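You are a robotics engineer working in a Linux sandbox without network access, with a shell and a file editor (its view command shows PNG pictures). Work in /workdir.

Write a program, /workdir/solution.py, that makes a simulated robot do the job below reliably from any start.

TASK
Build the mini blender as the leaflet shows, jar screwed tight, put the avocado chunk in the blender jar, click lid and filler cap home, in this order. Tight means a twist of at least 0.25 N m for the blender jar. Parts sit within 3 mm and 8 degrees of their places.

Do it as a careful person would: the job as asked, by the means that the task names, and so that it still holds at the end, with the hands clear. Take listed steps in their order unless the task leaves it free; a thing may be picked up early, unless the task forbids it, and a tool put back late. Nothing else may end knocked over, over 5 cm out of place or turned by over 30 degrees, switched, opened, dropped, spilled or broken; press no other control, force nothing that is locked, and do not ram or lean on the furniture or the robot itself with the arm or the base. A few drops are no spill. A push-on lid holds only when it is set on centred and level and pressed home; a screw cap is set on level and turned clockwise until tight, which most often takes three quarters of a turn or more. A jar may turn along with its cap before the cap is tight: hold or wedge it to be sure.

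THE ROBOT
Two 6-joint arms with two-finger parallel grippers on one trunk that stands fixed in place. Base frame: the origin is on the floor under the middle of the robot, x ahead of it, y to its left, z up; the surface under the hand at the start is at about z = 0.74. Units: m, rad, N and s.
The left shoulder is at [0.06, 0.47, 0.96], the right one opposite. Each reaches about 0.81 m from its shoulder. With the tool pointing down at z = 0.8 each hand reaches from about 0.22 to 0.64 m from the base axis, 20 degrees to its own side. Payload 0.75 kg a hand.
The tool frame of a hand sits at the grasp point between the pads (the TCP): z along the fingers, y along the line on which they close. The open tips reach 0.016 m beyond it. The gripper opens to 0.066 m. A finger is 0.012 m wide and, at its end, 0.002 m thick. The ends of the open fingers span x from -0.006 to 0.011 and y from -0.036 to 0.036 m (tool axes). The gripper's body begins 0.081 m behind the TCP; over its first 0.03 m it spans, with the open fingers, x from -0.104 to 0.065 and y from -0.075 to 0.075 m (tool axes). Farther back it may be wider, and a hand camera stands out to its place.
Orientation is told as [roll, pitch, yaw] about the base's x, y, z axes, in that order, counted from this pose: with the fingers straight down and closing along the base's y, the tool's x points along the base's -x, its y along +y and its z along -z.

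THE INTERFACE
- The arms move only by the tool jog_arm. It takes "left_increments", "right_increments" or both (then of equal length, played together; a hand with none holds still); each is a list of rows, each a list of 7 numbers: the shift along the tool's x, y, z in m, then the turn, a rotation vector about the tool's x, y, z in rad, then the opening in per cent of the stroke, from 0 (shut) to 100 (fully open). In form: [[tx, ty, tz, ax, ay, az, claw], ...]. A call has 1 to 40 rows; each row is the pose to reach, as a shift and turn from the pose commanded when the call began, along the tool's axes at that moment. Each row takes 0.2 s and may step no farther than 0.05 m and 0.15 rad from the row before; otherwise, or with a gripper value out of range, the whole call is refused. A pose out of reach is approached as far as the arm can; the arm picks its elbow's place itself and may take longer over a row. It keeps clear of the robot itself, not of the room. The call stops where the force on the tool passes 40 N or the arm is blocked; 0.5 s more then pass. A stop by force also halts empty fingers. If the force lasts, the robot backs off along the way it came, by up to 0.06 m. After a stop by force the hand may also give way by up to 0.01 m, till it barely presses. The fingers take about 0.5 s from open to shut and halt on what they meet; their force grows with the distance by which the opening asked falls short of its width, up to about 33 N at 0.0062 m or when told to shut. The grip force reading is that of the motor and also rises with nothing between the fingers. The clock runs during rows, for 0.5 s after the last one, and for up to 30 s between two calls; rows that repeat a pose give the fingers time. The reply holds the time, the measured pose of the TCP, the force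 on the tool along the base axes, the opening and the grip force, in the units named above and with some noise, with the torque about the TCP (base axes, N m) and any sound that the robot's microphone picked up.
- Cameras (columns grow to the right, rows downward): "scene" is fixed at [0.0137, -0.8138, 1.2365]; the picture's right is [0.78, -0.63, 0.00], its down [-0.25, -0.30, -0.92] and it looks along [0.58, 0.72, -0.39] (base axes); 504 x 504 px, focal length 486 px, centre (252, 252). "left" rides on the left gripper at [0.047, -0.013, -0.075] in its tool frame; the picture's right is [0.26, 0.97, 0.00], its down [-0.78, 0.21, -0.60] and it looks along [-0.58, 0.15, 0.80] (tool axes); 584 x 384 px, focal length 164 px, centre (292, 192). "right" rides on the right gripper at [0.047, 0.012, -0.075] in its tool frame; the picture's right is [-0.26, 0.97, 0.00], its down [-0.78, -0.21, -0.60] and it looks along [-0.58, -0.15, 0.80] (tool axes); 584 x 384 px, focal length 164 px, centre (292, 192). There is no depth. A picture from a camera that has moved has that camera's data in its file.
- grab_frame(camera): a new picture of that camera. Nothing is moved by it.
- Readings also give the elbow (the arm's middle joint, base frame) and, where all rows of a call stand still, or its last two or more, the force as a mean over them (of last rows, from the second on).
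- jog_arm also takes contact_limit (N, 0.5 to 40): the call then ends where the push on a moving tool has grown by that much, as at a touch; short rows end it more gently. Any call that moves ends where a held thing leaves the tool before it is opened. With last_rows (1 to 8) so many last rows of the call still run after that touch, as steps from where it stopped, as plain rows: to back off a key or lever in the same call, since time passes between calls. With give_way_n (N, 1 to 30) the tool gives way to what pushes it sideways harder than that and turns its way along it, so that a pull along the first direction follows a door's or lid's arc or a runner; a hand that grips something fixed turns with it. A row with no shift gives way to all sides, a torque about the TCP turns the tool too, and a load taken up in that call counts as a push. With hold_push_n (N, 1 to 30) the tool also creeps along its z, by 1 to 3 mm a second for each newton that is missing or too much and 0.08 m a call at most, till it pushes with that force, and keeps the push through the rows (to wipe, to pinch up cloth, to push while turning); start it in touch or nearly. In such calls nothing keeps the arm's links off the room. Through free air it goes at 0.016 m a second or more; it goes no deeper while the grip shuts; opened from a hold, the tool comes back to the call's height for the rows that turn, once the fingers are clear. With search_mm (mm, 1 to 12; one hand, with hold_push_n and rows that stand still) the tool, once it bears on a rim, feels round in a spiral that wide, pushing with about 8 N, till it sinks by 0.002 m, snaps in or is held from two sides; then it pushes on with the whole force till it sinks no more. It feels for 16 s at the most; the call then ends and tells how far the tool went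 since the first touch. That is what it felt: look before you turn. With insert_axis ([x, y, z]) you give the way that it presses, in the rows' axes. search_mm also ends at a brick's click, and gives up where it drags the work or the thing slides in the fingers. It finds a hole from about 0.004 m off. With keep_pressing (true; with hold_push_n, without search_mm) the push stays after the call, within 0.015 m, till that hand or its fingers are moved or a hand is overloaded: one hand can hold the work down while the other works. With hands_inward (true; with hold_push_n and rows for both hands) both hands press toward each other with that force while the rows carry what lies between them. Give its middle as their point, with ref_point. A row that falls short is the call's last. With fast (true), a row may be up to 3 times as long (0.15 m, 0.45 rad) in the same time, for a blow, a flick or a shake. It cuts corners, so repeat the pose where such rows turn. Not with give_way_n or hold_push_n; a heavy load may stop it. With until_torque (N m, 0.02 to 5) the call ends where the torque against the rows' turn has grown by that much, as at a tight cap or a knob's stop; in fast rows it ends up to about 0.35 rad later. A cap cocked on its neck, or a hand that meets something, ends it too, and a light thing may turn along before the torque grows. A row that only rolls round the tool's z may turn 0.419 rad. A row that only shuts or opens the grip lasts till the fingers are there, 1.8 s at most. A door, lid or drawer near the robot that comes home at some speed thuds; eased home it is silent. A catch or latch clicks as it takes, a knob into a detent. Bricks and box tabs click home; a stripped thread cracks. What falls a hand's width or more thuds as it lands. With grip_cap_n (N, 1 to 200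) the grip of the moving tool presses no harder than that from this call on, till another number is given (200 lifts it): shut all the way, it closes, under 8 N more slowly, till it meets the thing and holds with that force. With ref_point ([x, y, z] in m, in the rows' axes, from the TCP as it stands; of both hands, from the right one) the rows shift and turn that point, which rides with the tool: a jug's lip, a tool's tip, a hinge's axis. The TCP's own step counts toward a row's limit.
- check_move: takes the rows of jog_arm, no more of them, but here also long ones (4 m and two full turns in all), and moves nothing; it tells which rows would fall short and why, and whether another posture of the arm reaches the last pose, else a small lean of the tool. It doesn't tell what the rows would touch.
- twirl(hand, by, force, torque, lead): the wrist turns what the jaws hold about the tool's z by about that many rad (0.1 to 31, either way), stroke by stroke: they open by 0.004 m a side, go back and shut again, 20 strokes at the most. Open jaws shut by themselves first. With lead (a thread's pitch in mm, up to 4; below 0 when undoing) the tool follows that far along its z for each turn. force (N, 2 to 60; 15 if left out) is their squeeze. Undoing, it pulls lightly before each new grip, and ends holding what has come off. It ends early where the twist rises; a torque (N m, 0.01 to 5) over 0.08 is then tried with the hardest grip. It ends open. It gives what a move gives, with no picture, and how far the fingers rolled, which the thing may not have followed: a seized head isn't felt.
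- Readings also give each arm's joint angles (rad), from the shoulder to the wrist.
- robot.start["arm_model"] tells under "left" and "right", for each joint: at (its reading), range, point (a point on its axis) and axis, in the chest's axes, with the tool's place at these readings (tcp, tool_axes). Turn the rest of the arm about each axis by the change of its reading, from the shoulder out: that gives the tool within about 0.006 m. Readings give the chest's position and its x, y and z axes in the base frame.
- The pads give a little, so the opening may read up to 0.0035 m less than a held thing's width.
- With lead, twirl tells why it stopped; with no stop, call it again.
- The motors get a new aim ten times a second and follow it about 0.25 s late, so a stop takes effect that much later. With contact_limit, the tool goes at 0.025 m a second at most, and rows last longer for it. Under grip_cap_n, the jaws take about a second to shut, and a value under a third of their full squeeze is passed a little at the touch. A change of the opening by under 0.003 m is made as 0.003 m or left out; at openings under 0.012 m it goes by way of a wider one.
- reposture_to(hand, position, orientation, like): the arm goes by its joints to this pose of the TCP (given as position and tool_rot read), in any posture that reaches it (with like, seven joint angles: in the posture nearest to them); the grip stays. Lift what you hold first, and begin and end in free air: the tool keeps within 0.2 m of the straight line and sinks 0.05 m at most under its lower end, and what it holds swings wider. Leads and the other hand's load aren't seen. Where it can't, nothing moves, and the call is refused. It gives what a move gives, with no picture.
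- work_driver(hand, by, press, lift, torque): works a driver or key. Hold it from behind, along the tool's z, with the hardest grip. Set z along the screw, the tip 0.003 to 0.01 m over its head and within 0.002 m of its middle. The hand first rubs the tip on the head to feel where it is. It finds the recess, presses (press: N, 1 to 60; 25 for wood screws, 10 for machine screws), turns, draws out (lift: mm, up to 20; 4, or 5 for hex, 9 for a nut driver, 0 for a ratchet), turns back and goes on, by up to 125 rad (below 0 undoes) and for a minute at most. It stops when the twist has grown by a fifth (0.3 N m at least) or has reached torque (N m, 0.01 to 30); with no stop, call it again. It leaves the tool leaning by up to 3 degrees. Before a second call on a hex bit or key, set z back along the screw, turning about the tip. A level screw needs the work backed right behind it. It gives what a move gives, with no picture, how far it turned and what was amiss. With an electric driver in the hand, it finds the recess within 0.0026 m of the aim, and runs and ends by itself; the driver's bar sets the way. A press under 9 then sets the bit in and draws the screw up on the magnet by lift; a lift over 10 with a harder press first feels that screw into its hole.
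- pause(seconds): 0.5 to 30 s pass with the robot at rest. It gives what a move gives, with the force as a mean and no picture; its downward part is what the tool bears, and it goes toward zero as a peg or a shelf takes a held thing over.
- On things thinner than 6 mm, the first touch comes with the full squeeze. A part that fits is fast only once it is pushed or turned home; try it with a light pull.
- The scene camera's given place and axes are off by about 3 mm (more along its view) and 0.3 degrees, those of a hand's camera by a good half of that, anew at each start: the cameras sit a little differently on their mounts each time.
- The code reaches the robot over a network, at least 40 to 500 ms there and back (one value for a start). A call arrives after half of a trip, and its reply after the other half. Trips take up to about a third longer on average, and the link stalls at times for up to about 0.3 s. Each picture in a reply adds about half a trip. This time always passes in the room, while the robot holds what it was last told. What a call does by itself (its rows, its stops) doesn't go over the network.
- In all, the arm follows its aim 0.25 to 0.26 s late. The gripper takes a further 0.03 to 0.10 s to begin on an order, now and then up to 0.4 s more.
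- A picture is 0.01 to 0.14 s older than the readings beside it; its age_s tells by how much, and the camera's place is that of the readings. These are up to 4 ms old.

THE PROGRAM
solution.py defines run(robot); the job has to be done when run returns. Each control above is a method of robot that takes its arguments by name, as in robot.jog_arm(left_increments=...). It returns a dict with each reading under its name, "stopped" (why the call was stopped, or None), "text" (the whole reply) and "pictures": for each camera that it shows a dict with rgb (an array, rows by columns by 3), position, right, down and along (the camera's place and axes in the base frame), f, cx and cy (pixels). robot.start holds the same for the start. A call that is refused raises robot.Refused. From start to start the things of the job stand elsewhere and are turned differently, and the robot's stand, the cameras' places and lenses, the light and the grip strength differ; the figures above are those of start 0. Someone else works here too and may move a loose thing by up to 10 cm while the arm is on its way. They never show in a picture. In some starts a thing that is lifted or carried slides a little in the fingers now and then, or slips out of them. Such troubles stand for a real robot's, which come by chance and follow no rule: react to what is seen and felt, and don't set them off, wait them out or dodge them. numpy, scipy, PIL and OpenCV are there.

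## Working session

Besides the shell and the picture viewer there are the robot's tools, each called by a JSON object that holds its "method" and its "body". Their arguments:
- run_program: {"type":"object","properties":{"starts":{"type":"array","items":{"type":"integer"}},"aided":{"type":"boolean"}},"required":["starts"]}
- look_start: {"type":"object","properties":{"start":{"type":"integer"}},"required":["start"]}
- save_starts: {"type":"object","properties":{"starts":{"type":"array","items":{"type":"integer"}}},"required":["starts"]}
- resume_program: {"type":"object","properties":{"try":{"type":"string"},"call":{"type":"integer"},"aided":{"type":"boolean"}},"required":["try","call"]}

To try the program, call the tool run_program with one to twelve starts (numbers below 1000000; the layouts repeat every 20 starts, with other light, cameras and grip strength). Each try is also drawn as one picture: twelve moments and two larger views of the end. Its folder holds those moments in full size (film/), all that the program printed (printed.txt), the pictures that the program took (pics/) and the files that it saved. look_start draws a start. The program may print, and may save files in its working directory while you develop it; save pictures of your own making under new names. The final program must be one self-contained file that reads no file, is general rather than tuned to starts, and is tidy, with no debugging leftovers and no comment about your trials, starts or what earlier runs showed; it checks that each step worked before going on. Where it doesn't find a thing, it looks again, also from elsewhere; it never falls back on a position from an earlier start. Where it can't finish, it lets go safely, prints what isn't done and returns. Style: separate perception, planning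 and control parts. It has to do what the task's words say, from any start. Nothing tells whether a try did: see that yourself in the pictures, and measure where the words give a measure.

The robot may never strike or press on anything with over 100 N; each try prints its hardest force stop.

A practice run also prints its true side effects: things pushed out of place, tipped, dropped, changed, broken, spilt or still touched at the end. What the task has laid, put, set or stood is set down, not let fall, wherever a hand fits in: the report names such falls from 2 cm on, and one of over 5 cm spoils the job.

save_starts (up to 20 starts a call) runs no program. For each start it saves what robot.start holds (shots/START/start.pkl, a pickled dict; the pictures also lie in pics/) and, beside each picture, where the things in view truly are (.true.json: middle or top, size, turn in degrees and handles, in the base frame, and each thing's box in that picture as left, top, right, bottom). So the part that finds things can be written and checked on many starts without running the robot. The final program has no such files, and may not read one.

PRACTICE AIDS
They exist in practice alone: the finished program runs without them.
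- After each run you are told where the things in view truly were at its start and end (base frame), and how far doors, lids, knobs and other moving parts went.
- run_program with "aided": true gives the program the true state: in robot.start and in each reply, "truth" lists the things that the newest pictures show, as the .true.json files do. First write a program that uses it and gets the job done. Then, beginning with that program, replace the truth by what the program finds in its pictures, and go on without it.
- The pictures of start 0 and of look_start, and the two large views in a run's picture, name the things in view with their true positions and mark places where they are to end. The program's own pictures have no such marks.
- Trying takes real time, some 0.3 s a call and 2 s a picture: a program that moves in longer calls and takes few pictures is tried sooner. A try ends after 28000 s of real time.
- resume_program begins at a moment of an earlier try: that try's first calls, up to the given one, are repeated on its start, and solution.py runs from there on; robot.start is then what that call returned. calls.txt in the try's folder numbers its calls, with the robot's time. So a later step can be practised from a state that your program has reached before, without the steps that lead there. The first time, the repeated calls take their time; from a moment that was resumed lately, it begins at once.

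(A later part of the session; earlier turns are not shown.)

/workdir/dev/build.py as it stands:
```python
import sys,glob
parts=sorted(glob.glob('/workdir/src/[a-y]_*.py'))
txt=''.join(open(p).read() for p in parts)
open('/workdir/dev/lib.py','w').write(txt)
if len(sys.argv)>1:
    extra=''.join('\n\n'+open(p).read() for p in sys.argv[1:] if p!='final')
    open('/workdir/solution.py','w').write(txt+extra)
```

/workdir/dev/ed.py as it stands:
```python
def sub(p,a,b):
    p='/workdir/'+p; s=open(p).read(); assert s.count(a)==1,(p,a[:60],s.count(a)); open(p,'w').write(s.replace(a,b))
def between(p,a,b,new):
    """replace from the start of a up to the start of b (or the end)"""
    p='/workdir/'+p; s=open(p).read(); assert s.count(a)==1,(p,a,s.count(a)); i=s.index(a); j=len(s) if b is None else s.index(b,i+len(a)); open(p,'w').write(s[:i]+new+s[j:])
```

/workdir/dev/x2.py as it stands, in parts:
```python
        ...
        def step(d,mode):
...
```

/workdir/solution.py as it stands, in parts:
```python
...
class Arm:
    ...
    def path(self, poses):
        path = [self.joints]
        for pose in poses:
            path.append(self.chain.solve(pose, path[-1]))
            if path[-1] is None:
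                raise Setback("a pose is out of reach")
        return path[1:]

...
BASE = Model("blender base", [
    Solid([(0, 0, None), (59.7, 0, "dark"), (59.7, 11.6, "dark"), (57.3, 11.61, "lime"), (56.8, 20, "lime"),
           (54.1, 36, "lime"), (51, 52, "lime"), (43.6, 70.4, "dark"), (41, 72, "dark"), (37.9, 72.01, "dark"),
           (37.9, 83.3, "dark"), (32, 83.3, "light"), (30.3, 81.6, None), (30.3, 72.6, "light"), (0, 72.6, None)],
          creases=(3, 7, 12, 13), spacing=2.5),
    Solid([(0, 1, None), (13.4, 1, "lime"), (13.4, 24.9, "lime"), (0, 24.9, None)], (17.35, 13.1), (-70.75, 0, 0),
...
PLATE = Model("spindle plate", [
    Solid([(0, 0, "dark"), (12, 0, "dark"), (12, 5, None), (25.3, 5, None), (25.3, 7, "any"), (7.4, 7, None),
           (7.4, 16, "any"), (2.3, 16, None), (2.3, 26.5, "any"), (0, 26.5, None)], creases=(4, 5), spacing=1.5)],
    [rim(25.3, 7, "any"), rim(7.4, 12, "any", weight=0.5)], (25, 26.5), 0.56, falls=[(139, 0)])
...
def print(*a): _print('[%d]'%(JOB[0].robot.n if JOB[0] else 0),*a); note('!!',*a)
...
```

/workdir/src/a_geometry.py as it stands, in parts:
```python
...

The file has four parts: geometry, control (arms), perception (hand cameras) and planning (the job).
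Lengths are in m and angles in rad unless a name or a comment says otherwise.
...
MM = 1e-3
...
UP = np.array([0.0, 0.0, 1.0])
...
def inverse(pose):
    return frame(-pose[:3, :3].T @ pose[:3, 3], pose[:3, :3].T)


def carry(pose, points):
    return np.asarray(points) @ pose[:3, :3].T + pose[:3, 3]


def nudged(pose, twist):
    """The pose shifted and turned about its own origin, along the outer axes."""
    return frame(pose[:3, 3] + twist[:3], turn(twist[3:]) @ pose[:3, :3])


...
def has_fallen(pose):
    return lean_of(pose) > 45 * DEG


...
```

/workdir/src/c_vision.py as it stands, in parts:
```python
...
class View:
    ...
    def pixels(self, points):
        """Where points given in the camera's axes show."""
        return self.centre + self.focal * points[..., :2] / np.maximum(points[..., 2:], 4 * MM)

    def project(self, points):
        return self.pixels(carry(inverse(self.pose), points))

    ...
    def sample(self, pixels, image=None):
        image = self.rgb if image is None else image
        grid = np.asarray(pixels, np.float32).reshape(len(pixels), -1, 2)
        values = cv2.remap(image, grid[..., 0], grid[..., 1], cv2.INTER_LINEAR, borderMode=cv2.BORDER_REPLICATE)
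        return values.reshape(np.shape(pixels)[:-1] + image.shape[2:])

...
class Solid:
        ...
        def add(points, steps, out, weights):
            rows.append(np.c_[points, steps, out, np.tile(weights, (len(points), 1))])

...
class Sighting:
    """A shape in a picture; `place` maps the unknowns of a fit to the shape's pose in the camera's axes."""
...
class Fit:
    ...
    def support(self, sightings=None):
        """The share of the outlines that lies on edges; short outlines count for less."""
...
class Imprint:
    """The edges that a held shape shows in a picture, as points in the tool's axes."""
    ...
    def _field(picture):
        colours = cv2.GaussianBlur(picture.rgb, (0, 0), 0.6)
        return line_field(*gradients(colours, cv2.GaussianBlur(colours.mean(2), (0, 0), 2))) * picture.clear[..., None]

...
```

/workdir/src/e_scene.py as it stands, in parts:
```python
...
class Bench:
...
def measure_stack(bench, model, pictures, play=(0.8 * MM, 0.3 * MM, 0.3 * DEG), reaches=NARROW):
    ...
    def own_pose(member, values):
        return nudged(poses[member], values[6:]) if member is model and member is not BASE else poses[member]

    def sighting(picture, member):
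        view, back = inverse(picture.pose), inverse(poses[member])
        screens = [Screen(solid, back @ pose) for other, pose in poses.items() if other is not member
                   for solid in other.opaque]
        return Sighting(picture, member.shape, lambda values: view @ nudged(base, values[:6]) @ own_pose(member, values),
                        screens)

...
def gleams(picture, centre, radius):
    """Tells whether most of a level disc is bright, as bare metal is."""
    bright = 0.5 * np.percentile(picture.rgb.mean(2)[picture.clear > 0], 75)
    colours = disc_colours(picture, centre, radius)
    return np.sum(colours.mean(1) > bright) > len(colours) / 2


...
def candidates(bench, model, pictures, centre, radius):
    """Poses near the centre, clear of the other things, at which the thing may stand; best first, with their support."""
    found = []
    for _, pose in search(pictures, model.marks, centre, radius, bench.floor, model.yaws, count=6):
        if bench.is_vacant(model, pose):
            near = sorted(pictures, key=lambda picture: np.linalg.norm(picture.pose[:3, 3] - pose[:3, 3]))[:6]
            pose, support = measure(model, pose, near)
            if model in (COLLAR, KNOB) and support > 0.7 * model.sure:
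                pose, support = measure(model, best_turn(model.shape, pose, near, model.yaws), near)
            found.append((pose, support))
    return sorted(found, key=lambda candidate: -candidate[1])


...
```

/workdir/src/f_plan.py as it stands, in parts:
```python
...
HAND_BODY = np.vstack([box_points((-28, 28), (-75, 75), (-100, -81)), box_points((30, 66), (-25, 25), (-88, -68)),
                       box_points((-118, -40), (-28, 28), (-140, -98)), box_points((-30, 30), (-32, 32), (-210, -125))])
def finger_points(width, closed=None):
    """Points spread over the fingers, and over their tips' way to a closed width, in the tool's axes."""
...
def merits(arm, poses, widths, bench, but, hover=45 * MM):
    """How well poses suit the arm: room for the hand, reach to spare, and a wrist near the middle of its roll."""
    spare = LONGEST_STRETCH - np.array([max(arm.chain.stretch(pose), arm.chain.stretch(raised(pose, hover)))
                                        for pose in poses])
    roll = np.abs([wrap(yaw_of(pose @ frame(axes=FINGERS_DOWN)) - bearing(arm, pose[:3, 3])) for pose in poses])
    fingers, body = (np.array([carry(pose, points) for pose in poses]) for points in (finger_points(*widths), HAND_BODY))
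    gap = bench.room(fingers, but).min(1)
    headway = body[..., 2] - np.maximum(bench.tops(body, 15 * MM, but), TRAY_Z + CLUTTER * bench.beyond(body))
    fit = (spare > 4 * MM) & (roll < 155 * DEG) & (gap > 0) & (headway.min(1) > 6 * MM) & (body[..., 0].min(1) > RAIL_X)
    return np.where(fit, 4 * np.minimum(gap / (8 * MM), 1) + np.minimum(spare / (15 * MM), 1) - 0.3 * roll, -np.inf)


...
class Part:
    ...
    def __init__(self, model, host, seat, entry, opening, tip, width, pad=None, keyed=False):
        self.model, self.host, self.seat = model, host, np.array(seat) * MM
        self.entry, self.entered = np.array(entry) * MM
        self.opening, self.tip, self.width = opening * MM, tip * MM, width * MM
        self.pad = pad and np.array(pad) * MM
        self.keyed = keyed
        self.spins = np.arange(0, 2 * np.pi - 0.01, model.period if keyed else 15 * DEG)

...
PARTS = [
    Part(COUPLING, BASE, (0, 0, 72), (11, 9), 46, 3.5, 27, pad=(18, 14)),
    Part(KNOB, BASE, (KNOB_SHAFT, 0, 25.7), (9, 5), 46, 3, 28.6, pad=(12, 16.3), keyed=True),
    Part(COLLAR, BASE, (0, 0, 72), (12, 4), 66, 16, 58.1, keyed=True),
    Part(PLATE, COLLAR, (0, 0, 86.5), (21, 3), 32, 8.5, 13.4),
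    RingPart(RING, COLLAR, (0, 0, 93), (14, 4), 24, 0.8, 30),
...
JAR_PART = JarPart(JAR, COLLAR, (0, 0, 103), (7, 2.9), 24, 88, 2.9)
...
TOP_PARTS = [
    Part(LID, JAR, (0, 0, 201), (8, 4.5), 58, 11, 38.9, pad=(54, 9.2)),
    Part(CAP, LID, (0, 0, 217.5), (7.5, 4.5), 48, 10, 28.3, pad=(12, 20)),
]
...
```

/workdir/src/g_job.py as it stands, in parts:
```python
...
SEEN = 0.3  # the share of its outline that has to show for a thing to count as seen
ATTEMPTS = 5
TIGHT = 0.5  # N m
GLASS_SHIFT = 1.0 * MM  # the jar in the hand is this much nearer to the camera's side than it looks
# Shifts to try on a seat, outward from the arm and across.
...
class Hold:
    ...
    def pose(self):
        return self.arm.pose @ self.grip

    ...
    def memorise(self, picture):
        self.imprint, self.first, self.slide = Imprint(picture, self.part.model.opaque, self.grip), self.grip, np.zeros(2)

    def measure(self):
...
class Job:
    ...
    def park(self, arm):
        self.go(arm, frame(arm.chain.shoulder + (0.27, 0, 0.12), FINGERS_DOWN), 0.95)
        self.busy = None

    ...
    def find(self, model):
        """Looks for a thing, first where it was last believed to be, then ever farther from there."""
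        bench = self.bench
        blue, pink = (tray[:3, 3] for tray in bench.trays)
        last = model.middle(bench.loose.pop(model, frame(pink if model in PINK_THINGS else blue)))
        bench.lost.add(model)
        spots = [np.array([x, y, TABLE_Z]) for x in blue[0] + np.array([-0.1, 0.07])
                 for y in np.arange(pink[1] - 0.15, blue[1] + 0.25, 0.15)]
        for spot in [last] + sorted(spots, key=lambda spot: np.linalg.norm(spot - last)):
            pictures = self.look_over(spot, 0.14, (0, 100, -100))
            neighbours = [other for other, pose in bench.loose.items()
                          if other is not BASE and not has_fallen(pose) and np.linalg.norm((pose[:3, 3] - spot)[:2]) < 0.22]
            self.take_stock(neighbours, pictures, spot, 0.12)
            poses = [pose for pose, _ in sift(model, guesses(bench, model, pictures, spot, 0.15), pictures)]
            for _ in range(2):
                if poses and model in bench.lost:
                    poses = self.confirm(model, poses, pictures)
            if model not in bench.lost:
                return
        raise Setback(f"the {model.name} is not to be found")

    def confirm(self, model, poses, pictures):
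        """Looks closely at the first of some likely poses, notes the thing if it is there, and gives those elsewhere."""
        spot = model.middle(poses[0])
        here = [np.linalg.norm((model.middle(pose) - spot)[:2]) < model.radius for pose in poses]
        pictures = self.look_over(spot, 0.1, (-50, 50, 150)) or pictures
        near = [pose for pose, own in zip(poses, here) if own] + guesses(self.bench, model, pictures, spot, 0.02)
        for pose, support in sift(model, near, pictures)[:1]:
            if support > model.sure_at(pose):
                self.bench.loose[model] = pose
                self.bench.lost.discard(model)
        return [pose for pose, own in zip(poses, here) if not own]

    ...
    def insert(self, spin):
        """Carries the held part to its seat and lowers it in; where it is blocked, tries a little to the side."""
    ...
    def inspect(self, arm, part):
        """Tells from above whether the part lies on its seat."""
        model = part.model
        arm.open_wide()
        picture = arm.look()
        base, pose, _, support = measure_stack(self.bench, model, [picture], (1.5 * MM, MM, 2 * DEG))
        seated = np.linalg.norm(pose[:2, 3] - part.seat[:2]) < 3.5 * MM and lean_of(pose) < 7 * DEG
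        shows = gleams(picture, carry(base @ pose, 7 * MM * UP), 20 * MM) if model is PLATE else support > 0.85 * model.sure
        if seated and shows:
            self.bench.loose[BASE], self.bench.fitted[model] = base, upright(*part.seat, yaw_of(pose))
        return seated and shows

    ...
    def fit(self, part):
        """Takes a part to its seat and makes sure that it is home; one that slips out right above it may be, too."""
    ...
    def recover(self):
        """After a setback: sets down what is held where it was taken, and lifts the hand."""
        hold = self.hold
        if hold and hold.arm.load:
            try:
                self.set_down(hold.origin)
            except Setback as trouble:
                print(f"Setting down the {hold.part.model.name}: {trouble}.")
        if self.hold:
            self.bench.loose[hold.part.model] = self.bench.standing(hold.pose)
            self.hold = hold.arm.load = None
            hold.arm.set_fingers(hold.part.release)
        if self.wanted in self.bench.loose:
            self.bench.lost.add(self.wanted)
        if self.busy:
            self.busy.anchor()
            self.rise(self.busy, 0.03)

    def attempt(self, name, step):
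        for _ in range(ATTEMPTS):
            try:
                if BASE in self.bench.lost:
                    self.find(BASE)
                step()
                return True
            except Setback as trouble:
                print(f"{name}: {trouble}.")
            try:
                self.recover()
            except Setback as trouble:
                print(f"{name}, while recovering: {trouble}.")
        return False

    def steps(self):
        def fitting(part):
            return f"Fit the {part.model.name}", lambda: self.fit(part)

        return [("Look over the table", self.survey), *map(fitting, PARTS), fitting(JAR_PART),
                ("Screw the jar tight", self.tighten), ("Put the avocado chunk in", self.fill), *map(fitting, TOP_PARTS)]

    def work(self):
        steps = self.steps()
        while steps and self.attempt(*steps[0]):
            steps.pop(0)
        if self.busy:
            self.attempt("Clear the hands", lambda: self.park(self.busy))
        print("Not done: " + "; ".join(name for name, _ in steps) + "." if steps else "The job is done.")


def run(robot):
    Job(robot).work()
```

```bash
cd /workdir; cat src/c_vision.py
```

```text
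# ======================================================================================
# Perception: pictures, outlines and fitting
# ======================================================================================

# Colour weights whose sum is higher on a thing of that tone than on what surrounds it.
TONES = {
    "dark": (-0.33, -0.34, -0.33), "light": (0.33, 0.34, 0.33), "red": (1.0, -0.6, -0.4),
    "lime": (0.0, 1.0, -1.0), "yellow": (0.3, 0.7, -1.0), "blue": (-1.0, 0.2, 0.8),
    "pink": (0.7, -1.0, 0.3), "unblue": (1.0, -0.2, -0.8), "unlime": (0.0, -1.0, 1.0),
    "glass": (-3.0, 2.5, 0.0), "any": (0.0, 0.0, 0.0),
}

# Convex pieces that cover the finger on the tool's +y side when it is shut (mm, tool axes).
FINGER_HULLS = [
    [(7.7, 0, 16), (-1.8, 0, 16), (7.6, 2.1, 17), (-1.8, 2.1, 17), (18.5, 5, -35), (18.5, 24, -35), (-26, 7, -52),
     (-26, 22, -52)],
    [(18.5, 5, -35), (25, 6, -44), (25, 6, -56), (18.5, 26, -35), (25, 36, -44), (25, 40, -56), (-26, 7, -52),
     (-21, 8, -70), (15, 8, -72), (15, 44, -72)],
]


class View:
    """A picture and the pose of its camera."""

    def __init__(self, data):
        self.rgb = cv2.GaussianBlur(np.asarray(data["rgb"], np.float32), (0, 0), 0.5)
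        self.focal = data["f"]
        self.centre = np.array([data["cx"], data["cy"]]) - 0.5
        self.told_pose = camera_pose(data)
        self.clear = np.ones(self.rgb.shape[:2], np.uint8)

    @property
    def pose(self):
        return self.told_pose

    def pixels(self, points):
        """Where points given in the camera's axes show."""
        return self.centre + self.focal * points[..., :2] / np.maximum(points[..., 2:], 4 * MM)

    def project(self, points):
        return self.pixels(carry(inverse(self.pose), points))

    def rays(self, pixels):
        """The points at unit depth, in the camera's axes, that show at the pixels."""
        return np.c_[(pixels - self.centre) / self.focal, np.ones(len(pixels))]

    def sample(self, pixels, image=None):
        image = self.rgb if image is None else image
        grid = np.asarray(pixels, np.float32).reshape(len(pixels), -1, 2)
        values = cv2.remap(image, grid[..., 0], grid[..., 1], cv2.INTER_LINEAR, borderMode=cv2.BORDER_REPLICATE)
        return values.reshape(np.shape(pixels)[:-1] + image.shape[2:])

    def shows(self, pixels):
        rows, columns = self.clear.shape
        at = np.rint(pixels).astype(int)
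        inside = (at[..., 0] > 1) & (at[..., 0] < columns - 2) & (at[..., 1] > 1) & (at[..., 1] < rows - 2)
        return inside & (self.clear[at[..., 1].clip(0, rows - 1), at[..., 0].clip(0, columns - 1)] > 0)

    def hull(self, points):
        """The hull, in pixels, of points given in the camera's axes."""
        return cv2.convexHull(np.rint(self.pixels(points).clip(-3000, 3000)).astype(np.int32))

    def hide(self, points, margin=2):
        """Leaves out the hull of points given in the camera's axes."""
        hull = self.hull(points)
        cv2.fillConvexPoly(self.clear, hull, 0)
        cv2.polylines(self.clear, [hull], True, 0, 2 * margin)

    def plan(self, points):
        """The colours at a grid of points, and where the picture shows them."""
        local = carry(inverse(self.pose), points)
        pixels = self.pixels(local)
        return self.sample(pixels), self.shows(pixels) & (local[..., 2] > 0.5 * np.abs(local[..., 0]))


class Picture(View):
    """A picture of a hand camera with the joint readings and the opening that belong to it."""

    def __init__(self, data, arm):
        super().__init__(data)
        self.arm = arm
        self.joints = arm.told.blend(arm.joints, self.told_pose @ inverse(arm.told_mount))
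        self.width = arm.width
        self.hide_hand()

    @property
    def tool(self):
        return self.arm.chain.pose(self.joints)

    @property
    def pose(self):
        return self.tool @ self.arm.mount

    def hide_hand(self):
        self.clear[:] = 1
        for side in (1, -1):
            for hull in FINGER_HULLS:
                points = (np.array(hull) * MM + (0, self.width / 2, 0)) * (1, side, 1)
                self.hide(carry(inverse(self.arm.mount), points))
        self.clear[int(0.9 * len(self.clear)):] = 0


def camera_pose(data):
    axes = Rotation.from_matrix(np.c_[data["right"], data["down"], data["along"]]).as_matrix()
    return frame(data["position"], axes)


class Solid:
    """A profile swept round a rectangle, or round a point (all in mm).

    The profile lists (offset, height, tone) up the outside and down the inside; a tone belongs to the face
    that begins at its corner, and faces without one give no edges. Creases lists the corners whose edge
    counts even where both of its faces show.
    """

    CELL = 0.25 * MM
    MARGIN = 12 * MM

    def __init__(self, profile, half=(0, 0), at=(0, 0, 0), yaw=0.0, creases=(), spacing=1.2, opaque=True):
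        self.profile = np.array([corner[:2] for corner in profile], float) * MM
        self.tones = [corner[2] for corner in profile]
        self.half = np.array(half, float) * MM
        self.pose = upright(*(np.array(at, float) * MM), yaw)
        self.creases = creases
        self.spacing = spacing * MM
        self.opaque = opaque
        along = unit(np.roll(self.profile, -1, 0) - self.profile)
        self.along = along
        self.normals = np.c_[along[:, 1], -along[:, 0]]
        self.convex = np.sum(np.roll(self.normals, 1, 0) * along, 1) < 0
        self.core, self.outward = self._path()
        self.low = self.profile[:, 1].min() - self.MARGIN
        cells = np.rint((self.profile - (0, self.low)) / self.CELL).astype(np.int32)
        inside = cv2.fillPoly(np.zeros(cells.max(0)[::-1] + int(self.MARGIN / self.CELL), np.uint8), [cells], 1)
        self.depths = self.CELL * (cv2.distanceTransform(1 - inside, cv2.DIST_L2, 5)
                                   - cv2.distanceTransform(inside, cv2.DIST_L2, 5))

    def _path(self):
        steps = int(np.clip(np.pi / 2 * self.profile[:, 0].max() / self.spacing, 4, 30))
        corners = self.half * np.array([(1, 1), (-1, 1), (-1, -1), (1, -1)])
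        core, angles = [], []
        for k, corner in enumerate(corners):
            core += [corner] * steps
            angles += list((k + (np.arange(steps) + 0.5) / steps) * np.pi / 2)
            side = corners[(k + 1) % 4] - corner
            count = int(np.linalg.norm(side) / self.spacing)
            core += [corner + side * (i + 0.5) / count for i in range(count)]
            angles += [(k + 1) * np.pi / 2] * count
        return np.array(core), np.c_[np.cos(angles), np.sin(angles)]

    def all_round(self, tone):
        """The solid with that tone on the faces that have none."""
        solid = copy.copy(self)
        solid.tones = [own or tone for own in self.tones]
        return solid

    def _ring(self, corner):
        offset, height = self.profile[corner % len(self.profile)]
        return np.c_[self.core + offset * self.outward, np.full(len(self.core), height)]

    def _direction(self, vector):
        return np.c_[vector[0] * self.outward, np.full(len(self.core), vector[1])]

    def corners(self):
        return carry(self.pose, np.vstack([self._ring(i)[::3] for i in range(len(self.profile))]))

    def distance(self, points):
        """How far outside the solid the points are, up to the margin."""
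        local = carry(inverse(self.pose), points)
        offset = np.linalg.norm(np.maximum(np.abs(local[..., :2]) - self.half, 0), axis=-1)
        rows = np.rint((local[..., 2] - self.low) / self.CELL).astype(int).clip(0, self.depths.shape[0] - 1)
        columns = np.rint(offset / self.CELL).astype(int).clip(0, self.depths.shape[1] - 1)
        return self.depths[rows, columns]

    def edges(self, eye):
        """Rows of point, step to the next point, direction out of the toned face, and tone weights."""
        eye = carry(inverse(self.pose), eye)
        rings = [self._ring(i) for i in range(len(self.profile) + 1)]
        faces = [self._direction(normal) for normal in self.normals]
        facing = [np.sum(face * (eye - ring), 1) for face, ring in zip(faces, rings)]
        rows = [np.zeros((0, 12))]

        def add(points, steps, out, weights):
            rows.append(np.c_[points, steps, out, np.tile(weights, (len(points), 1))])

        for i, tone in enumerate(self.tones):
            ring, before = rings[i], self.tones[i - 1]
            steps = (np.roll(ring, -1, 0) - np.roll(ring, 1, 0)) / 2
            front, front_before = facing[i] > 0, facing[i - 1] > 0
            if self.convex[i] and self.profile[i, 0] > 0:
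                for chosen, shown in ((front & ~front_before, tone), (front_before & ~front, before)):
                    if shown:
                        add(ring[chosen], steps[chosen], (faces[i] + faces[i - 1])[chosen], TONES[shown])
            if i in self.creases:
                chosen = front & front_before
                weights = np.subtract(TONES[before or "any"], TONES[tone or "any"])
                add(ring[chosen], steps[chosen], self._direction(self.along[i])[chosen], weights)
            if tone and self.normals[i, 0] > 0.1:
                for k in np.nonzero(front != np.roll(front, 1))[0]:
                    share = facing[i][k] / (facing[i][k] - facing[i][k - 1])
                    low, high = (r[k] + share * (r[k - 1] - r[k]) for r in (ring, rings[i + 1]))
                    count = max(1, int(np.linalg.norm(high - low) / self.spacing))
                    points = low + np.outer((np.arange(count) + 0.5) / count, high - low)
                    add(points, np.tile((high - low) / count, (count, 1)), np.tile(faces[i][k], (count, 1)),
                        TONES[tone])
        rows = np.vstack(rows)
        axes = self.pose[:3, :3].T
        return np.c_[carry(self.pose, rows[:, :3]), rows[:, 3:6] @ axes, rows[:, 6:9] @ axes, rows[:, 9:]]


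class Stroke:
    """A straight edge (mm) with a toned face on the side away from `out`."""

    opaque = False

    def __init__(self, start, end, out, tone, count=30):
        start, end = np.array(start, float) * MM, np.array(end, float) * MM
        points = start + np.outer((np.arange(count) + 0.5) / count, end - start)
        self.rows = np.c_[points, np.tile(np.r_[(end - start) / count, out, TONES[tone]], (count, 1))]

    def corners(self):
        return self.rows[:, :3]

    def edges(self, eye):
        return self.rows


class Hoop(Stroke):
    """A level circle (mm) with a toned face inside it, or outside it."""

    def __init__(self, radius, height, tone, inside=True, count=80):
        angles = np.arange(count) * 2 * np.pi / count
        out = np.c_[np.cos(angles), np.sin(angles), np.zeros(count)]
        self.rows = np.c_[(radius * out + height * UP) * MM, np.cross(UP, out) * radius * MM * angles[1],
                          out if inside else -out, np.tile(TONES[tone], (count, 1))]


class Tube:
    """A straight round bar (mm)."""

    opaque = True

    def __init__(self, start, end, radius, tone):
        self.start, self.end, self.radius, self.tone = np.array(start) * MM, np.array(end) * MM, radius * MM, tone
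        self.length = np.linalg.norm(self.end - self.start)
        self.along = (self.end - self.start) / self.length

    def corners(self):
        spikes = 1.3 * self.radius * np.vstack([np.eye(3), -np.eye(3)])
        return np.vstack([self.start + spikes, self.end + spikes])

    def distance(self, points):
        nearest = self.start + np.clip((points - self.start) @ self.along, 0, self.length)[..., None] * self.along
        return np.linalg.norm(points - nearest, axis=-1) - self.radius

    def edges(self, eye):
        steps = np.arange(2 * MM, self.length - MM, 1.5 * MM)
        out = unit(np.cross(self.along, eye - self.start))
        return np.array([np.r_[self.start + step * self.along + side * self.radius * out, 1.5 * MM * self.along,
                               side * out, TONES[self.tone]] for step in steps for side in (1, -1)])


class Screen:
    """A solid at a pose, in the way of something else."""

    def __init__(self, solid, pose):
        self.solid, self.back, self.opaque = solid, inverse(pose), solid.opaque

    def distance(self, points):
        return self.solid.distance(carry(self.back, points))


def visible_edges(shape, eye, screens=()):
    """The edges of a list of solids that neither they nor the screens hide from the eye."""
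    rows = np.vstack([solid.edges(eye) for solid in shape])
    depths = np.r_[np.arange(1, 20, 1.0), np.arange(20, 90, 2.5)] * MM
    rays = rows[:, None, :3] + unit(eye - rows[:, :3])[:, None] * depths[:, None]
    hidden = np.zeros(len(rows), bool)
    for solid in [*shape, *screens]:
        if solid.opaque:
            hidden |= solid.distance(rays).min(1) < -0.6 * MM
    return rows[~hidden]


def edge_strength(colours, weights, gap):
    """The step of each row of colours in its tone, as a share of the brightness there."""
    steps = colours[:, :-gap] - colours[:, gap:]
    toned = np.einsum("ijk,ik->ij", steps, weights)
    plain = np.linalg.norm(steps, axis=2) / np.sqrt(3)
    return np.where(np.abs(weights).sum(1, keepdims=True) > 0, toned, plain)


class Sighting:
    """A shape in a picture; `place` maps the unknowns of a fit to the shape's pose in the camera's axes."""

    def __init__(self, picture, shape, place, screens=(), masked=True, jitter=(0.25 * MM, 0.06 * DEG)):
        self.picture, self.shape, self.place = picture, shape, place
        self.screens, self.masked = screens, masked
        self.firmness = np.diag(np.repeat(jitter, 3) ** -2.0)

    def outline(self, pose):
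        """Points, pixels, outward normals, tone weights and shares of the edges that should show."""
        picture = self.picture
        rows = visible_edges(self.shape, inverse(pose)[:3, 3], self.screens)
        points = carry(pose, rows[:, :3])
        pixels = picture.pixels(points)
        steps = picture.pixels(points + rows[:, 3:6] @ pose[:3, :3].T) - pixels
        normals = unit(steps[:, ::-1] * (1, -1))
        out = picture.pixels(points + MM * rows[:, 6:9] @ pose[:3, :3].T) - pixels
        normals *= np.sign(np.sum(normals * out, 1))[:, None]
        keep = (points[:, 2] > 15 * MM) & (np.linalg.norm(points, axis=1) < 0.5)
        if self.masked:
            keep &= picture.shows(pixels)
        shares = np.minimum(np.linalg.norm(steps, axis=1) / 2.5, 1)
        return rows[keep, :3], pixels[keep], normals[keep], rows[keep, 9:], shares[keep]

    def match(self, pose, reach):
        """Looks for each edge across its expected place."""
        self.points, pixels, self.normals, weights, self.shares = self.outline(pose)
        self.found, self.trust = pixels, np.zeros(len(pixels))
        if not len(pixels):
            return
        stride = 0.5 if reach < 9 else 1.0
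        gap = 3
        count = int(np.ceil(reach / stride)) + 2
        across = (np.arange(2 * count + gap + 1) - count - gap / 2) * stride
        lines = pixels[:, None] + self.normals[:, None] * across[:, None]
        colours = self.picture.sample(lines)
        strength = edge_strength(colours, weights, gap)
        offsets = across[:-gap] + gap * stride / 2
        peak = np.zeros(strength.shape, bool)
        peak[:, 1:-1] = (strength[:, 1:-1] >= strength[:, :-2]) & (strength[:, 1:-1] > strength[:, 2:])
        if self.masked:
            shown = self.picture.shows(lines)
            peak &= shown[:, :-gap] & shown[:, gap:]
        merit = np.where(peak, strength, 0) * np.exp(-0.5 * (offsets / reach) ** 2)
        best = merit.argmax(1).clip(1, len(offsets) - 2)
        index = np.arange(len(best))
        before, top, after = (strength[index, best + k] for k in (-1, 0, 1))
        fraction = (0.5 * (after - before) / np.maximum(2 * top - before - after, 1e-6)).clip(-1, 1)
        self.found = pixels + self.normals * (offsets[best] + fraction * stride)[:, None]
        contrast = top / (6 + 0.08 * colours[index, best + 1].mean(1))
        self.trust = np.where(merit[index, best] > 0, np.clip(contrast - 0.25, 0, 1), 0)

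    def misses(self, pose):
        return np.sum((self.picture.pixels(carry(pose, self.points)) - self.found) * self.normals, 1)

    def evidence(self, pose, slack=1.5):
        """How much of the outline lies near edges, less a part of all that should show."""
        self.match(pose, slack + 1)
        return np.sum(self.shares * (np.minimum(2 * self.trust, 1) / (1 + (self.misses(pose) / slack) ** 4) - 0.35))

    def equations(self, pose, spread):
        """Normal equations for a twist of the shape, softened by the jitter of the picture's pose."""
        points = carry(pose, self.points)
        scale = self.picture.focal / points[:, 2:]
        slope = scale * np.c_[self.normals, -np.sum(self.normals * points[:, :2], 1) / points[:, 2]]
        slope = np.c_[slope, np.cross(points - pose[:3, 3], slope)]
        misses = self.misses(pose)
        weights = self.shares * self.trust / (1 + (misses / spread) ** 2) ** 2 / max(spread, 0.6) ** 2
        matrix, vector = slope.T @ (slope * weights[:, None]), slope.T @ (weights * misses)
        soften = self.firmness @ np.linalg.inv(matrix + self.firmness)
        return soften @ matrix, soften @ vector


class Fit:
    """Adjusts unknowns, each expected within its spread of zero, until the outlines lie on the pictures' edges."""

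    def __init__(self, sightings, spreads, reaches=(6, 4, 2.5, 1.5)):
        spreads = np.array(spreads, float)
        scaled = np.zeros(len(spreads))
        for reach in reaches:
            slopes = []
            for sighting in sightings:
                pose = sighting.place(scaled * spreads)
                sighting.match(pose, reach)
                slopes.append(np.array([twist_between(pose, sighting.place((scaled + step) * spreads))
                                        for step in 1e-3 * np.eye(len(spreads))]).T / 1e-3)
            for spread in (reach, 0.7 * reach, 0.5 * reach, 0.5 * reach):
                matrix, vector = np.eye(len(spreads)), scaled.copy()
                for sighting, slope in zip(sightings, slopes):
                    own_matrix, own_vector = sighting.equations(sighting.place(scaled * spreads), spread)
                    matrix += slope.T @ own_matrix @ slope
                    vector += slope.T @ own_vector
                scaled -= np.linalg.solve(matrix, vector)
        self.sightings = sightings
        self.values = scaled * spreads
        self.doubts = np.sqrt(np.diag(np.linalg.inv(matrix))) * spreads

    def support(self, sightings=None):
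        """The share of the outlines that lies on edges; short outlines count for less."""
        expected = matched = 0.0
        for sighting in sightings or self.sightings:
            close = np.abs(sighting.misses(sighting.place(self.values))) < 1
            expected += sighting.shares.sum()
            matched += np.sum(sighting.shares * np.minimum(2 * sighting.trust, 1) * close)
        return matched / max(expected, 20.0)


def gradients(colours, floor):
    """The slopes of the colours along the columns and the rows, as shares of what counts as a faint edge."""
    scale = 8 * (0.8 + 0.012 * floor)[..., None]
    return [cv2.Sobel(colours, -1, *order) / scale for order in ((1, 0), (0, 1))]


def line_field(across, along):
    """The doubled direction of the edges, whichever side is brighter; its length nears 1 on clear ones."""
    field = np.dstack([(across ** 2 - along ** 2).mean(2), 2 * (across * along).mean(2)])
    return field / (1 + (across ** 2 + along ** 2).mean(2, keepdims=True))


class Imprint:
    """The edges that a held shape shows in a picture, as points in the tool's axes."""

    def __init__(self, picture, shape, grip):
        pose = inverse(picture.arm.mount) @ grip
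        mask = np.zeros_like(picture.clear)
        for solid in shape:
            cv2.fillConvexPoly(mask, picture.hull(carry(pose, solid.corners())), 1)
        field = self._field(picture) * cv2.dilate(mask, np.ones((5, 5), np.uint8))[..., None]
        at = np.argwhere(np.linalg.norm(field, axis=2) > 0.3)
        at = at[::len(at) // 1500 + 1]
        outline = carry(pose, visible_edges(shape, inverse(pose)[:3, 3])[:, :3])
        depths = outline[cKDTree(picture.pixels(outline)).query(at[:, ::-1])[1], 2:]
        self.points = carry(picture.arm.mount, picture.rays(at[:, ::-1]) * depths)
        self.field = field[at[:, 0], at[:, 1]]

    @staticmethod
    def _field(picture):
        colours = cv2.GaussianBlur(picture.rgb, (0, 0), 0.6)
        return line_field(*gradients(colours, cv2.GaussianBlur(colours.mean(2), (0, 0), 2))) * picture.clear[..., None]

    def likeness(self, picture, motions):
        """How well a later picture agrees with each of the motions in the tool's axes."""
        view = inverse(picture.arm.mount)
        pixels = np.array([picture.pixels(carry(view @ motion, self.points)) for motion in motions])
        return np.einsum("ijk,jk->i", picture.sample(pixels, self._field(picture)), self.field) / np.sum(self.field ** 2)


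class Mark:
    """Edges at one height as seen from above: points, outward normals, weights, and the colour weights of a tone."""

    def __init__(self, points, normals, weights, height, tone):
        self.points, self.normals, self.weights, self.height, self.tone = points, normals, weights, height, tuple(tone)

    def kernels(self, yaw, cell):
        axes = turn((0, 0, yaw))[:2, :2].T
        cells, normals = np.rint(self.points @ axes / cell).astype(int), self.normals @ axes
        if not any(self.tone):
            normals = np.c_[normals[:, 0] ** 2 - normals[:, 1] ** 2, 2 * normals[:, 0] * normals[:, 1]]
        middle = np.abs(cells).max()
        kernels = np.zeros((2 * middle + 1, 2 * middle + 1, 2), np.float32)
        np.add.at(kernels, (cells[:, 1] + middle, cells[:, 0] + middle), normals * self.weights[:, None])
        return kernels


def rim(radius, height, tone, half=(0, 0), at=(0, 0), yaw=0.0, weight=1.0):
    """The mark of a level face (mm): a rectangle with rounded corners, or a circle."""
    face = Solid([(0, 0, None), (radius, 0, None), (0, 1, None)], half, spacing=0.5)
    axes = turn((0, 0, yaw))[:2, :2].T
    points = (face.core + radius * MM * face.outward) @ axes + np.array(at) * MM
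    lengths = np.linalg.norm(points - np.roll(points, 1, 0), axis=1)
    return Mark(points, face.outward @ axes, weight * lengths / lengths.sum(), height * MM, TONES[tone])


def trace(shape, pose, layer):
    """The marks of a shape at a pose, one for each tone and each layer of that thickness."""
    rows = visible_edges(shape, carry(inverse(pose), UP))
    points, steps, out = carry(pose, rows[:, :3]), rows[:, 3:6] @ pose[:2, :3].T, rows[:, 6:9] @ pose[:2, :3].T
    normals = unit(steps[:, ::-1] * (1, -1))
    normals *= np.sign(np.sum(normals * out, 1))[:, None]
    keys = np.c_[layer * np.rint(points[:, 2] / layer), rows[:, 9:]]
    groups = [(np.all(keys == key, axis=1), key) for key in np.unique(keys, axis=0)]
    return [Mark(points[own, :2], normals[own], np.linalg.norm(steps[own], axis=1), key[0], key[1:])
            for own, key in groups]


def edge_field(views, points, tone):
    """The outward direction of the edges of a tone over a level grid, as agreed on by the views."""
    total, count = np.zeros(points.shape[:2] + (2,), np.float32), np.zeros(points.shape[:2], np.float32)
    for view in views:
        colours, shown = view.plan(points)
        shown = cv2.erode(shown.astype(np.uint8), np.ones((3, 3), np.uint8))
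        colours = cv2.GaussianBlur(colours, (0, 0), 0.9)
        across, along = gradients(colours, colours.mean(2))
        if any(tone):
            field = -np.dstack([across @ np.float32(tone), along @ np.float32(tone)])
            field /= np.sqrt(1 + np.sum(field ** 2, 2, keepdims=True))
        else:
            field = line_field(across, along)
        total += field * shown[..., None]
        count += shown
    return total / np.maximum(count, 1)[..., None]


def search(views, marks, centre, radius, floor, yaws=(0.0,), cell=MM, count=4):
    """The upright poses near the centre where the marks fit best, with their scores; floor gives the heights."""
    margin = max(np.linalg.norm(mark.points, axis=1).max() for mark in marks)
    steps = np.arange(-radius - margin, radius + margin, cell)
    grid = np.dstack(np.meshgrid(centre[0] + steps, centre[1] + steps))
    heights = floor(grid)
    fields = {key: edge_field(views, np.dstack([grid, heights + key[0]]), key[1])
              for key in {(mark.height, mark.tone) for mark in marks}}
    scores = np.zeros((len(yaws),) + heights.shape, np.float32)
    for score, yaw in zip(scores, yaws):
        for mark in marks:
            field, kernels = fields[mark.height, mark.tone], mark.kernels(yaw, cell)
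            for k in (0, 1):
                score += cv2.filter2D(field[..., k], -1, kernels[..., k], borderType=cv2.BORDER_CONSTANT)
    best = scores.max(0) / sum(mark.weights.sum() for mark in marks)
    best[np.linalg.norm(grid - centre[:2], axis=2) > radius] = -1
    found = []
    for _ in range(count):
        at = np.unravel_index(best.argmax(), best.shape)
        if best[at] > 0:
            found.append((best[at], upright(*grid[at], heights[at], yaws[scores[:, at[0], at[1]].argmax()])))
        best[np.linalg.norm(grid - grid[at], axis=2) < 0.8 * margin] = -1
    return found
```

```bash
cd /workdir; cat > /tmp/e.py <<'E'
import sys; sys.path.insert(0,'/workdir/dev')
from ed import *
a,c,e,f,g='src/a_geometry.py','src/c_vision.py','src/e_scene.py','src/f_plan.py','src/g_job.py'
sub(a,"The file has four parts: geometry, control (arms), perception (hand cameras) and planning (the job).","The parts of this file are geometry, control (the arms), perception (the cameras), planning (grasps and places)\nand the job, which joins them.")
sub(c,"        self.doubts = np.sqrt(np.diag(np.linalg.inv(matrix))) * spreads\n","")
sub(c,"""        return np.einsum("ijk,jk->i", picture.sample(pixels, self._field(picture)), self.field) / np.sum(self.field ** 2)
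""","""        fields = picture.sample(pixels, self._field(picture))
        return np.einsum("ijk,jk->i", fields, self.field) / np.sum(self.field ** 2)
""")
sub(e,"""        return Sighting(picture, member.shape, lambda values: view @ nudged(base, values[:6]) @ own_pose(member, values),
                        screens)""","""        return Sighting(picture, member.shape,
                        lambda values: view @ nudged(base, values[:6]) @ own_pose(member, values), screens)""")
sub(e,"at which the thing may stand; best first, with their support.","where the thing may stand; best first, with their support.")
sub(f,"""    fingers, body = (np.array([carry(pose, points) for pose in poses]) for points in (finger_points(*widths), HAND_BODY))
""","""    fingers, body = (np.array([carry(pose, points) for pose in poses])
                     for points in (finger_points(*widths), HAND_BODY))
""")
sub(g,"""        self.imprint, self.first, self.slide = Imprint(picture, self.part.model.opaque, self.grip), self.grip, np.zeros(2)
""","""        self.imprint = Imprint(picture, self.part.model.opaque, self.grip)
        self.first, self.slide = self.grip, np.zeros(2)
""")
sub(g,"""            neighbours = [other for other, pose in bench.loose.items()
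                          if other is not BASE and not has_fallen(pose) and np.linalg.norm((pose[:3, 3] - spot)[:2]) < 0.22]
""","""            neighbours = [other for other, pose in bench.loose.items() if other is not BASE and not has_fallen(pose)
                          and np.linalg.norm((pose[:3, 3] - spot)[:2]) < 0.22]
""")
sub(g,"Looks closely at the first of some likely poses, notes the thing if it is there, and gives those elsewhere.","Looks closely at the first of some likely poses, notes the thing if it is there, and gives the others.")
sub(g,"""        shows = gleams(picture, carry(base @ pose, 7 * MM * UP), 20 * MM) if model is PLATE else support > 0.85 * model.sure
""","""        shows = support > 0.85 * model.sure
        if model is PLATE:
            shows = gleams(picture, carry(base @ pose, 7 * MM * UP), 20 * MM)
""")
between(g,"    def attempt(self, name, step):","def run(robot)",'''    def attempt(self, name, step):
        for _ in range(ATTEMPTS):
            try:
                if BASE in self.bench.lost:
                    self.find(BASE)
                step()
                return True
            except TROUBLES as trouble:
                print(f"{name}: {trouble}.")
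            try:
                self.recover()
            except TROUBLES as trouble:
                print(f"{name}, while recovering: {trouble}.")
        return False

    def steps(self):
        def fitting(part):
            return f"Fit the {part.model.name}", lambda: self.fit(part)

        return [("Look over the table", self.survey), *map(fitting, PARTS), fitting(JAR_PART),
                ("Screw the jar tight", self.tighten), ("Put the avocado chunk in", self.fill),
                *map(fitting, TOP_PARTS)]

    def work(self):
        steps = self.steps()
        while steps and self.attempt(*steps[0]):
            steps.pop(0)
        try:
            if self.busy:
                self.park(self.busy)
        except TROUBLES as trouble:
            print(f"Clear the hands: {trouble}.")
        print("Not done: " + "; ".join(name for name, _ in steps) + "." if steps else "The job is done.")


''')
sub(g,"            except Setback as trouble:\n                print(f\"Setting down","            except TROUBLES as trouble:\n                print(f\"Setting down")
sub(g,"ATTEMPTS = 5\n","ATTEMPTS = 5\nTROUBLES = (Setback, np.linalg.LinAlgError, cv2.error)\n")
E
python3 /tmp/e.py; python3 dev/build.py final; awk 'length>120{print FILENAME": "FNR": "length}' solution.py; cat > dev/unused.py <<'E'
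import ast,collections,re
s=open('/workdir/solution.py').read(); t=ast.parse(s)
names=set()
for n in ast.walk(t):
    if isinstance(n,(ast.FunctionDef,ast.ClassDef)): names.add(n.name)
    if isinstance(n,ast.Name) and isinstance(n.ctx,ast.Store): names.add(n.id)
    if isinstance(n,ast.Attribute) and isinstance(n.ctx,ast.Store): names.add(n.attr)
    if isinstance(n,ast.arg): names.add(n.arg)
loads=collections.Counter([n.id for n in ast.walk(t) if isinstance(n,ast.Name) and isinstance(n.ctx,ast.Load)]+[n.attr for n in ast.walk(t) if isinstance(n,ast.Attribute) and isinstance(n.ctx,ast.Load)])
print('never loaded',sorted(n for n in names if not loads[n]))
attrs={n.attr for n in ast.walk(t) if isinstance(n,ast.Attribute) and isinstance(n.ctx,ast.Store)}; al={n.attr for n in ast.walk(t) if isinstance(n,ast.Attribute) and isinstance(n.ctx,ast.Load)}
print('attrs',attrs-al)
for f in ast.walk(t):
    if isinstance(f,ast.FunctionDef):
        st={n.id for n in ast.walk(f) if isinstance(n,ast.Name) and isinstance(n.ctx,ast.Store)}|{a.arg for a in f.args.args}; ld={n.id for n in ast.walk(f) if isinstance(n,ast.Name) and isinstance(n.ctx,ast.Load)}
        u=st-ld-{'_','self'}
        if u: print(f.name,u)
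for k in ('unblue','unlime','pink','blue'): print(k,s.count('"%s"'%k))
E
python3 dev/unused.py; grep -n "squeeze" solution.py | head -20
```

```text
never loaded ['_', 'project', 'run', 'score']
attrs {'keyed'}
search {'score'}
edges {'eye'}
unblue 1
unlime 2
pink 2
blue 3
240:        self.squeeze = reply[self.side + "_finger_force"]
375:    def set_fingers(self, width, squeeze=200):
377:        self.play([self.aim] * (6 if squeeze < 200 else 3), grip_cap_n=squeeze)
1474:    squeeze = 200
1570:    squeeze = 4
2095:        arm.set_fingers(part.closing, part.squeeze)
2341:            arm.set_fingers(width + 6 * MM, part.squeeze)
2342:            arm.set_fingers(width - 10 * MM, part.squeeze)
```

```bash
cd /workdir; cat > /tmp/e.py <<'E'
import sys; sys.path.insert(0,'/workdir/dev')
from ed import *
a,b,c,e,f,g='src/a_geometry.py','src/b_control.py','src/c_vision.py','src/e_scene.py','src/f_plan.py','src/g_job.py'
sub(b,'        self.squeeze = reply[self.side + "_finger_force"]\n','')
sub(f,'        self.keyed = keyed\n','')
sub(c,'''    def project(self, points):
        return self.pixels(carry(inverse(self.pose), points))

''','')
sub(c,'''    "pink": (0.7, -1.0, 0.3), "unblue": (1.0, -0.2, -0.8), "unlime": (0.0, -1.0, 1.0),
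    "glass": (-3.0, 2.5, 0.0), "any": (0.0, 0.0, 0.0),
''','''    "pink": (0.7, -1.0, 0.3), "unlime": (0.0, -1.0, 1.0), "glass": (-3.0, 2.5, 0.0), "any": (0.0, 0.0, 0.0),
''')
E
python3 /tmp/e.py; grep -n "\.project(" dev/*.py | grep -v "^dev/lib" | cut -d: -f1 | sort -u | tr '\n' ' '; python3 dev/build.py final; python3 -c "import solution"; cp solution.py backup/final_a.py; cat dev/fits.py; ls runs/044_start60
```

```text
dev/gfit.py dev/zoom.py import sys; sys.path.insert(0,'/workdir/dev')
import glob,pickle,re,numpy as np
Z={'drive coupling':None,'speed knob':0.774,'jar collar':0.829,'spindle plate':0.840,'sealing ring':0.835,'blunt beater':0.853,'blender jar':0.893,'jar lid':0.953,'filler cap':0.968}
for r in sys.argv[1:]:
  for d in sorted(glob.glob('/workdir/runs/%s_*'%r)):
    try: L=pickle.load(open(d+'/log.pkl','rb'))
    except Exception: continue
    out=[];step=None;sn=False;tilt=''
    for l in open(d+'/notes.txt'):
        m=re.search(r'===== Fit the (.*) t=',l)
        if m: step=m.group(1).split()[-1][:3]; held=True
        m=re.search(r'plan \w+ tilt (\d+)',l)
        if m: tilt=m.group(1)
        if 'entered True' in l: held=False
        if 'heard: snap' in l: sn=True
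        m=re.search(r'press (\d+) z',l)
        if m and sn and step in('cou','kno','bea','lid','cap'): out.append('%s/%s:%s%s'%(step,tilt,'h' if held else 'P',m.group(1))); sn=False
    t=L['pics'][-1]['truth']
    bad=['%s z%+d t%s'%(k.split()[-1],round(1000*(t[k]['centre'][2]-z)),t[k]['tilt']) for k,z in Z.items() if z and k in t and (abs(t[k]['centre'][2]-z)>0.0012 or t[k]['tilt']>1)]
    print(d[-11:],' '.join(out),'| cou',t['drive coupling']['centre'][2],t['drive coupling']['tilt'],bad or '')
calls.txt
film
film.png
log.pkl
notes.txt
pics
printed.txt
solution.py
```

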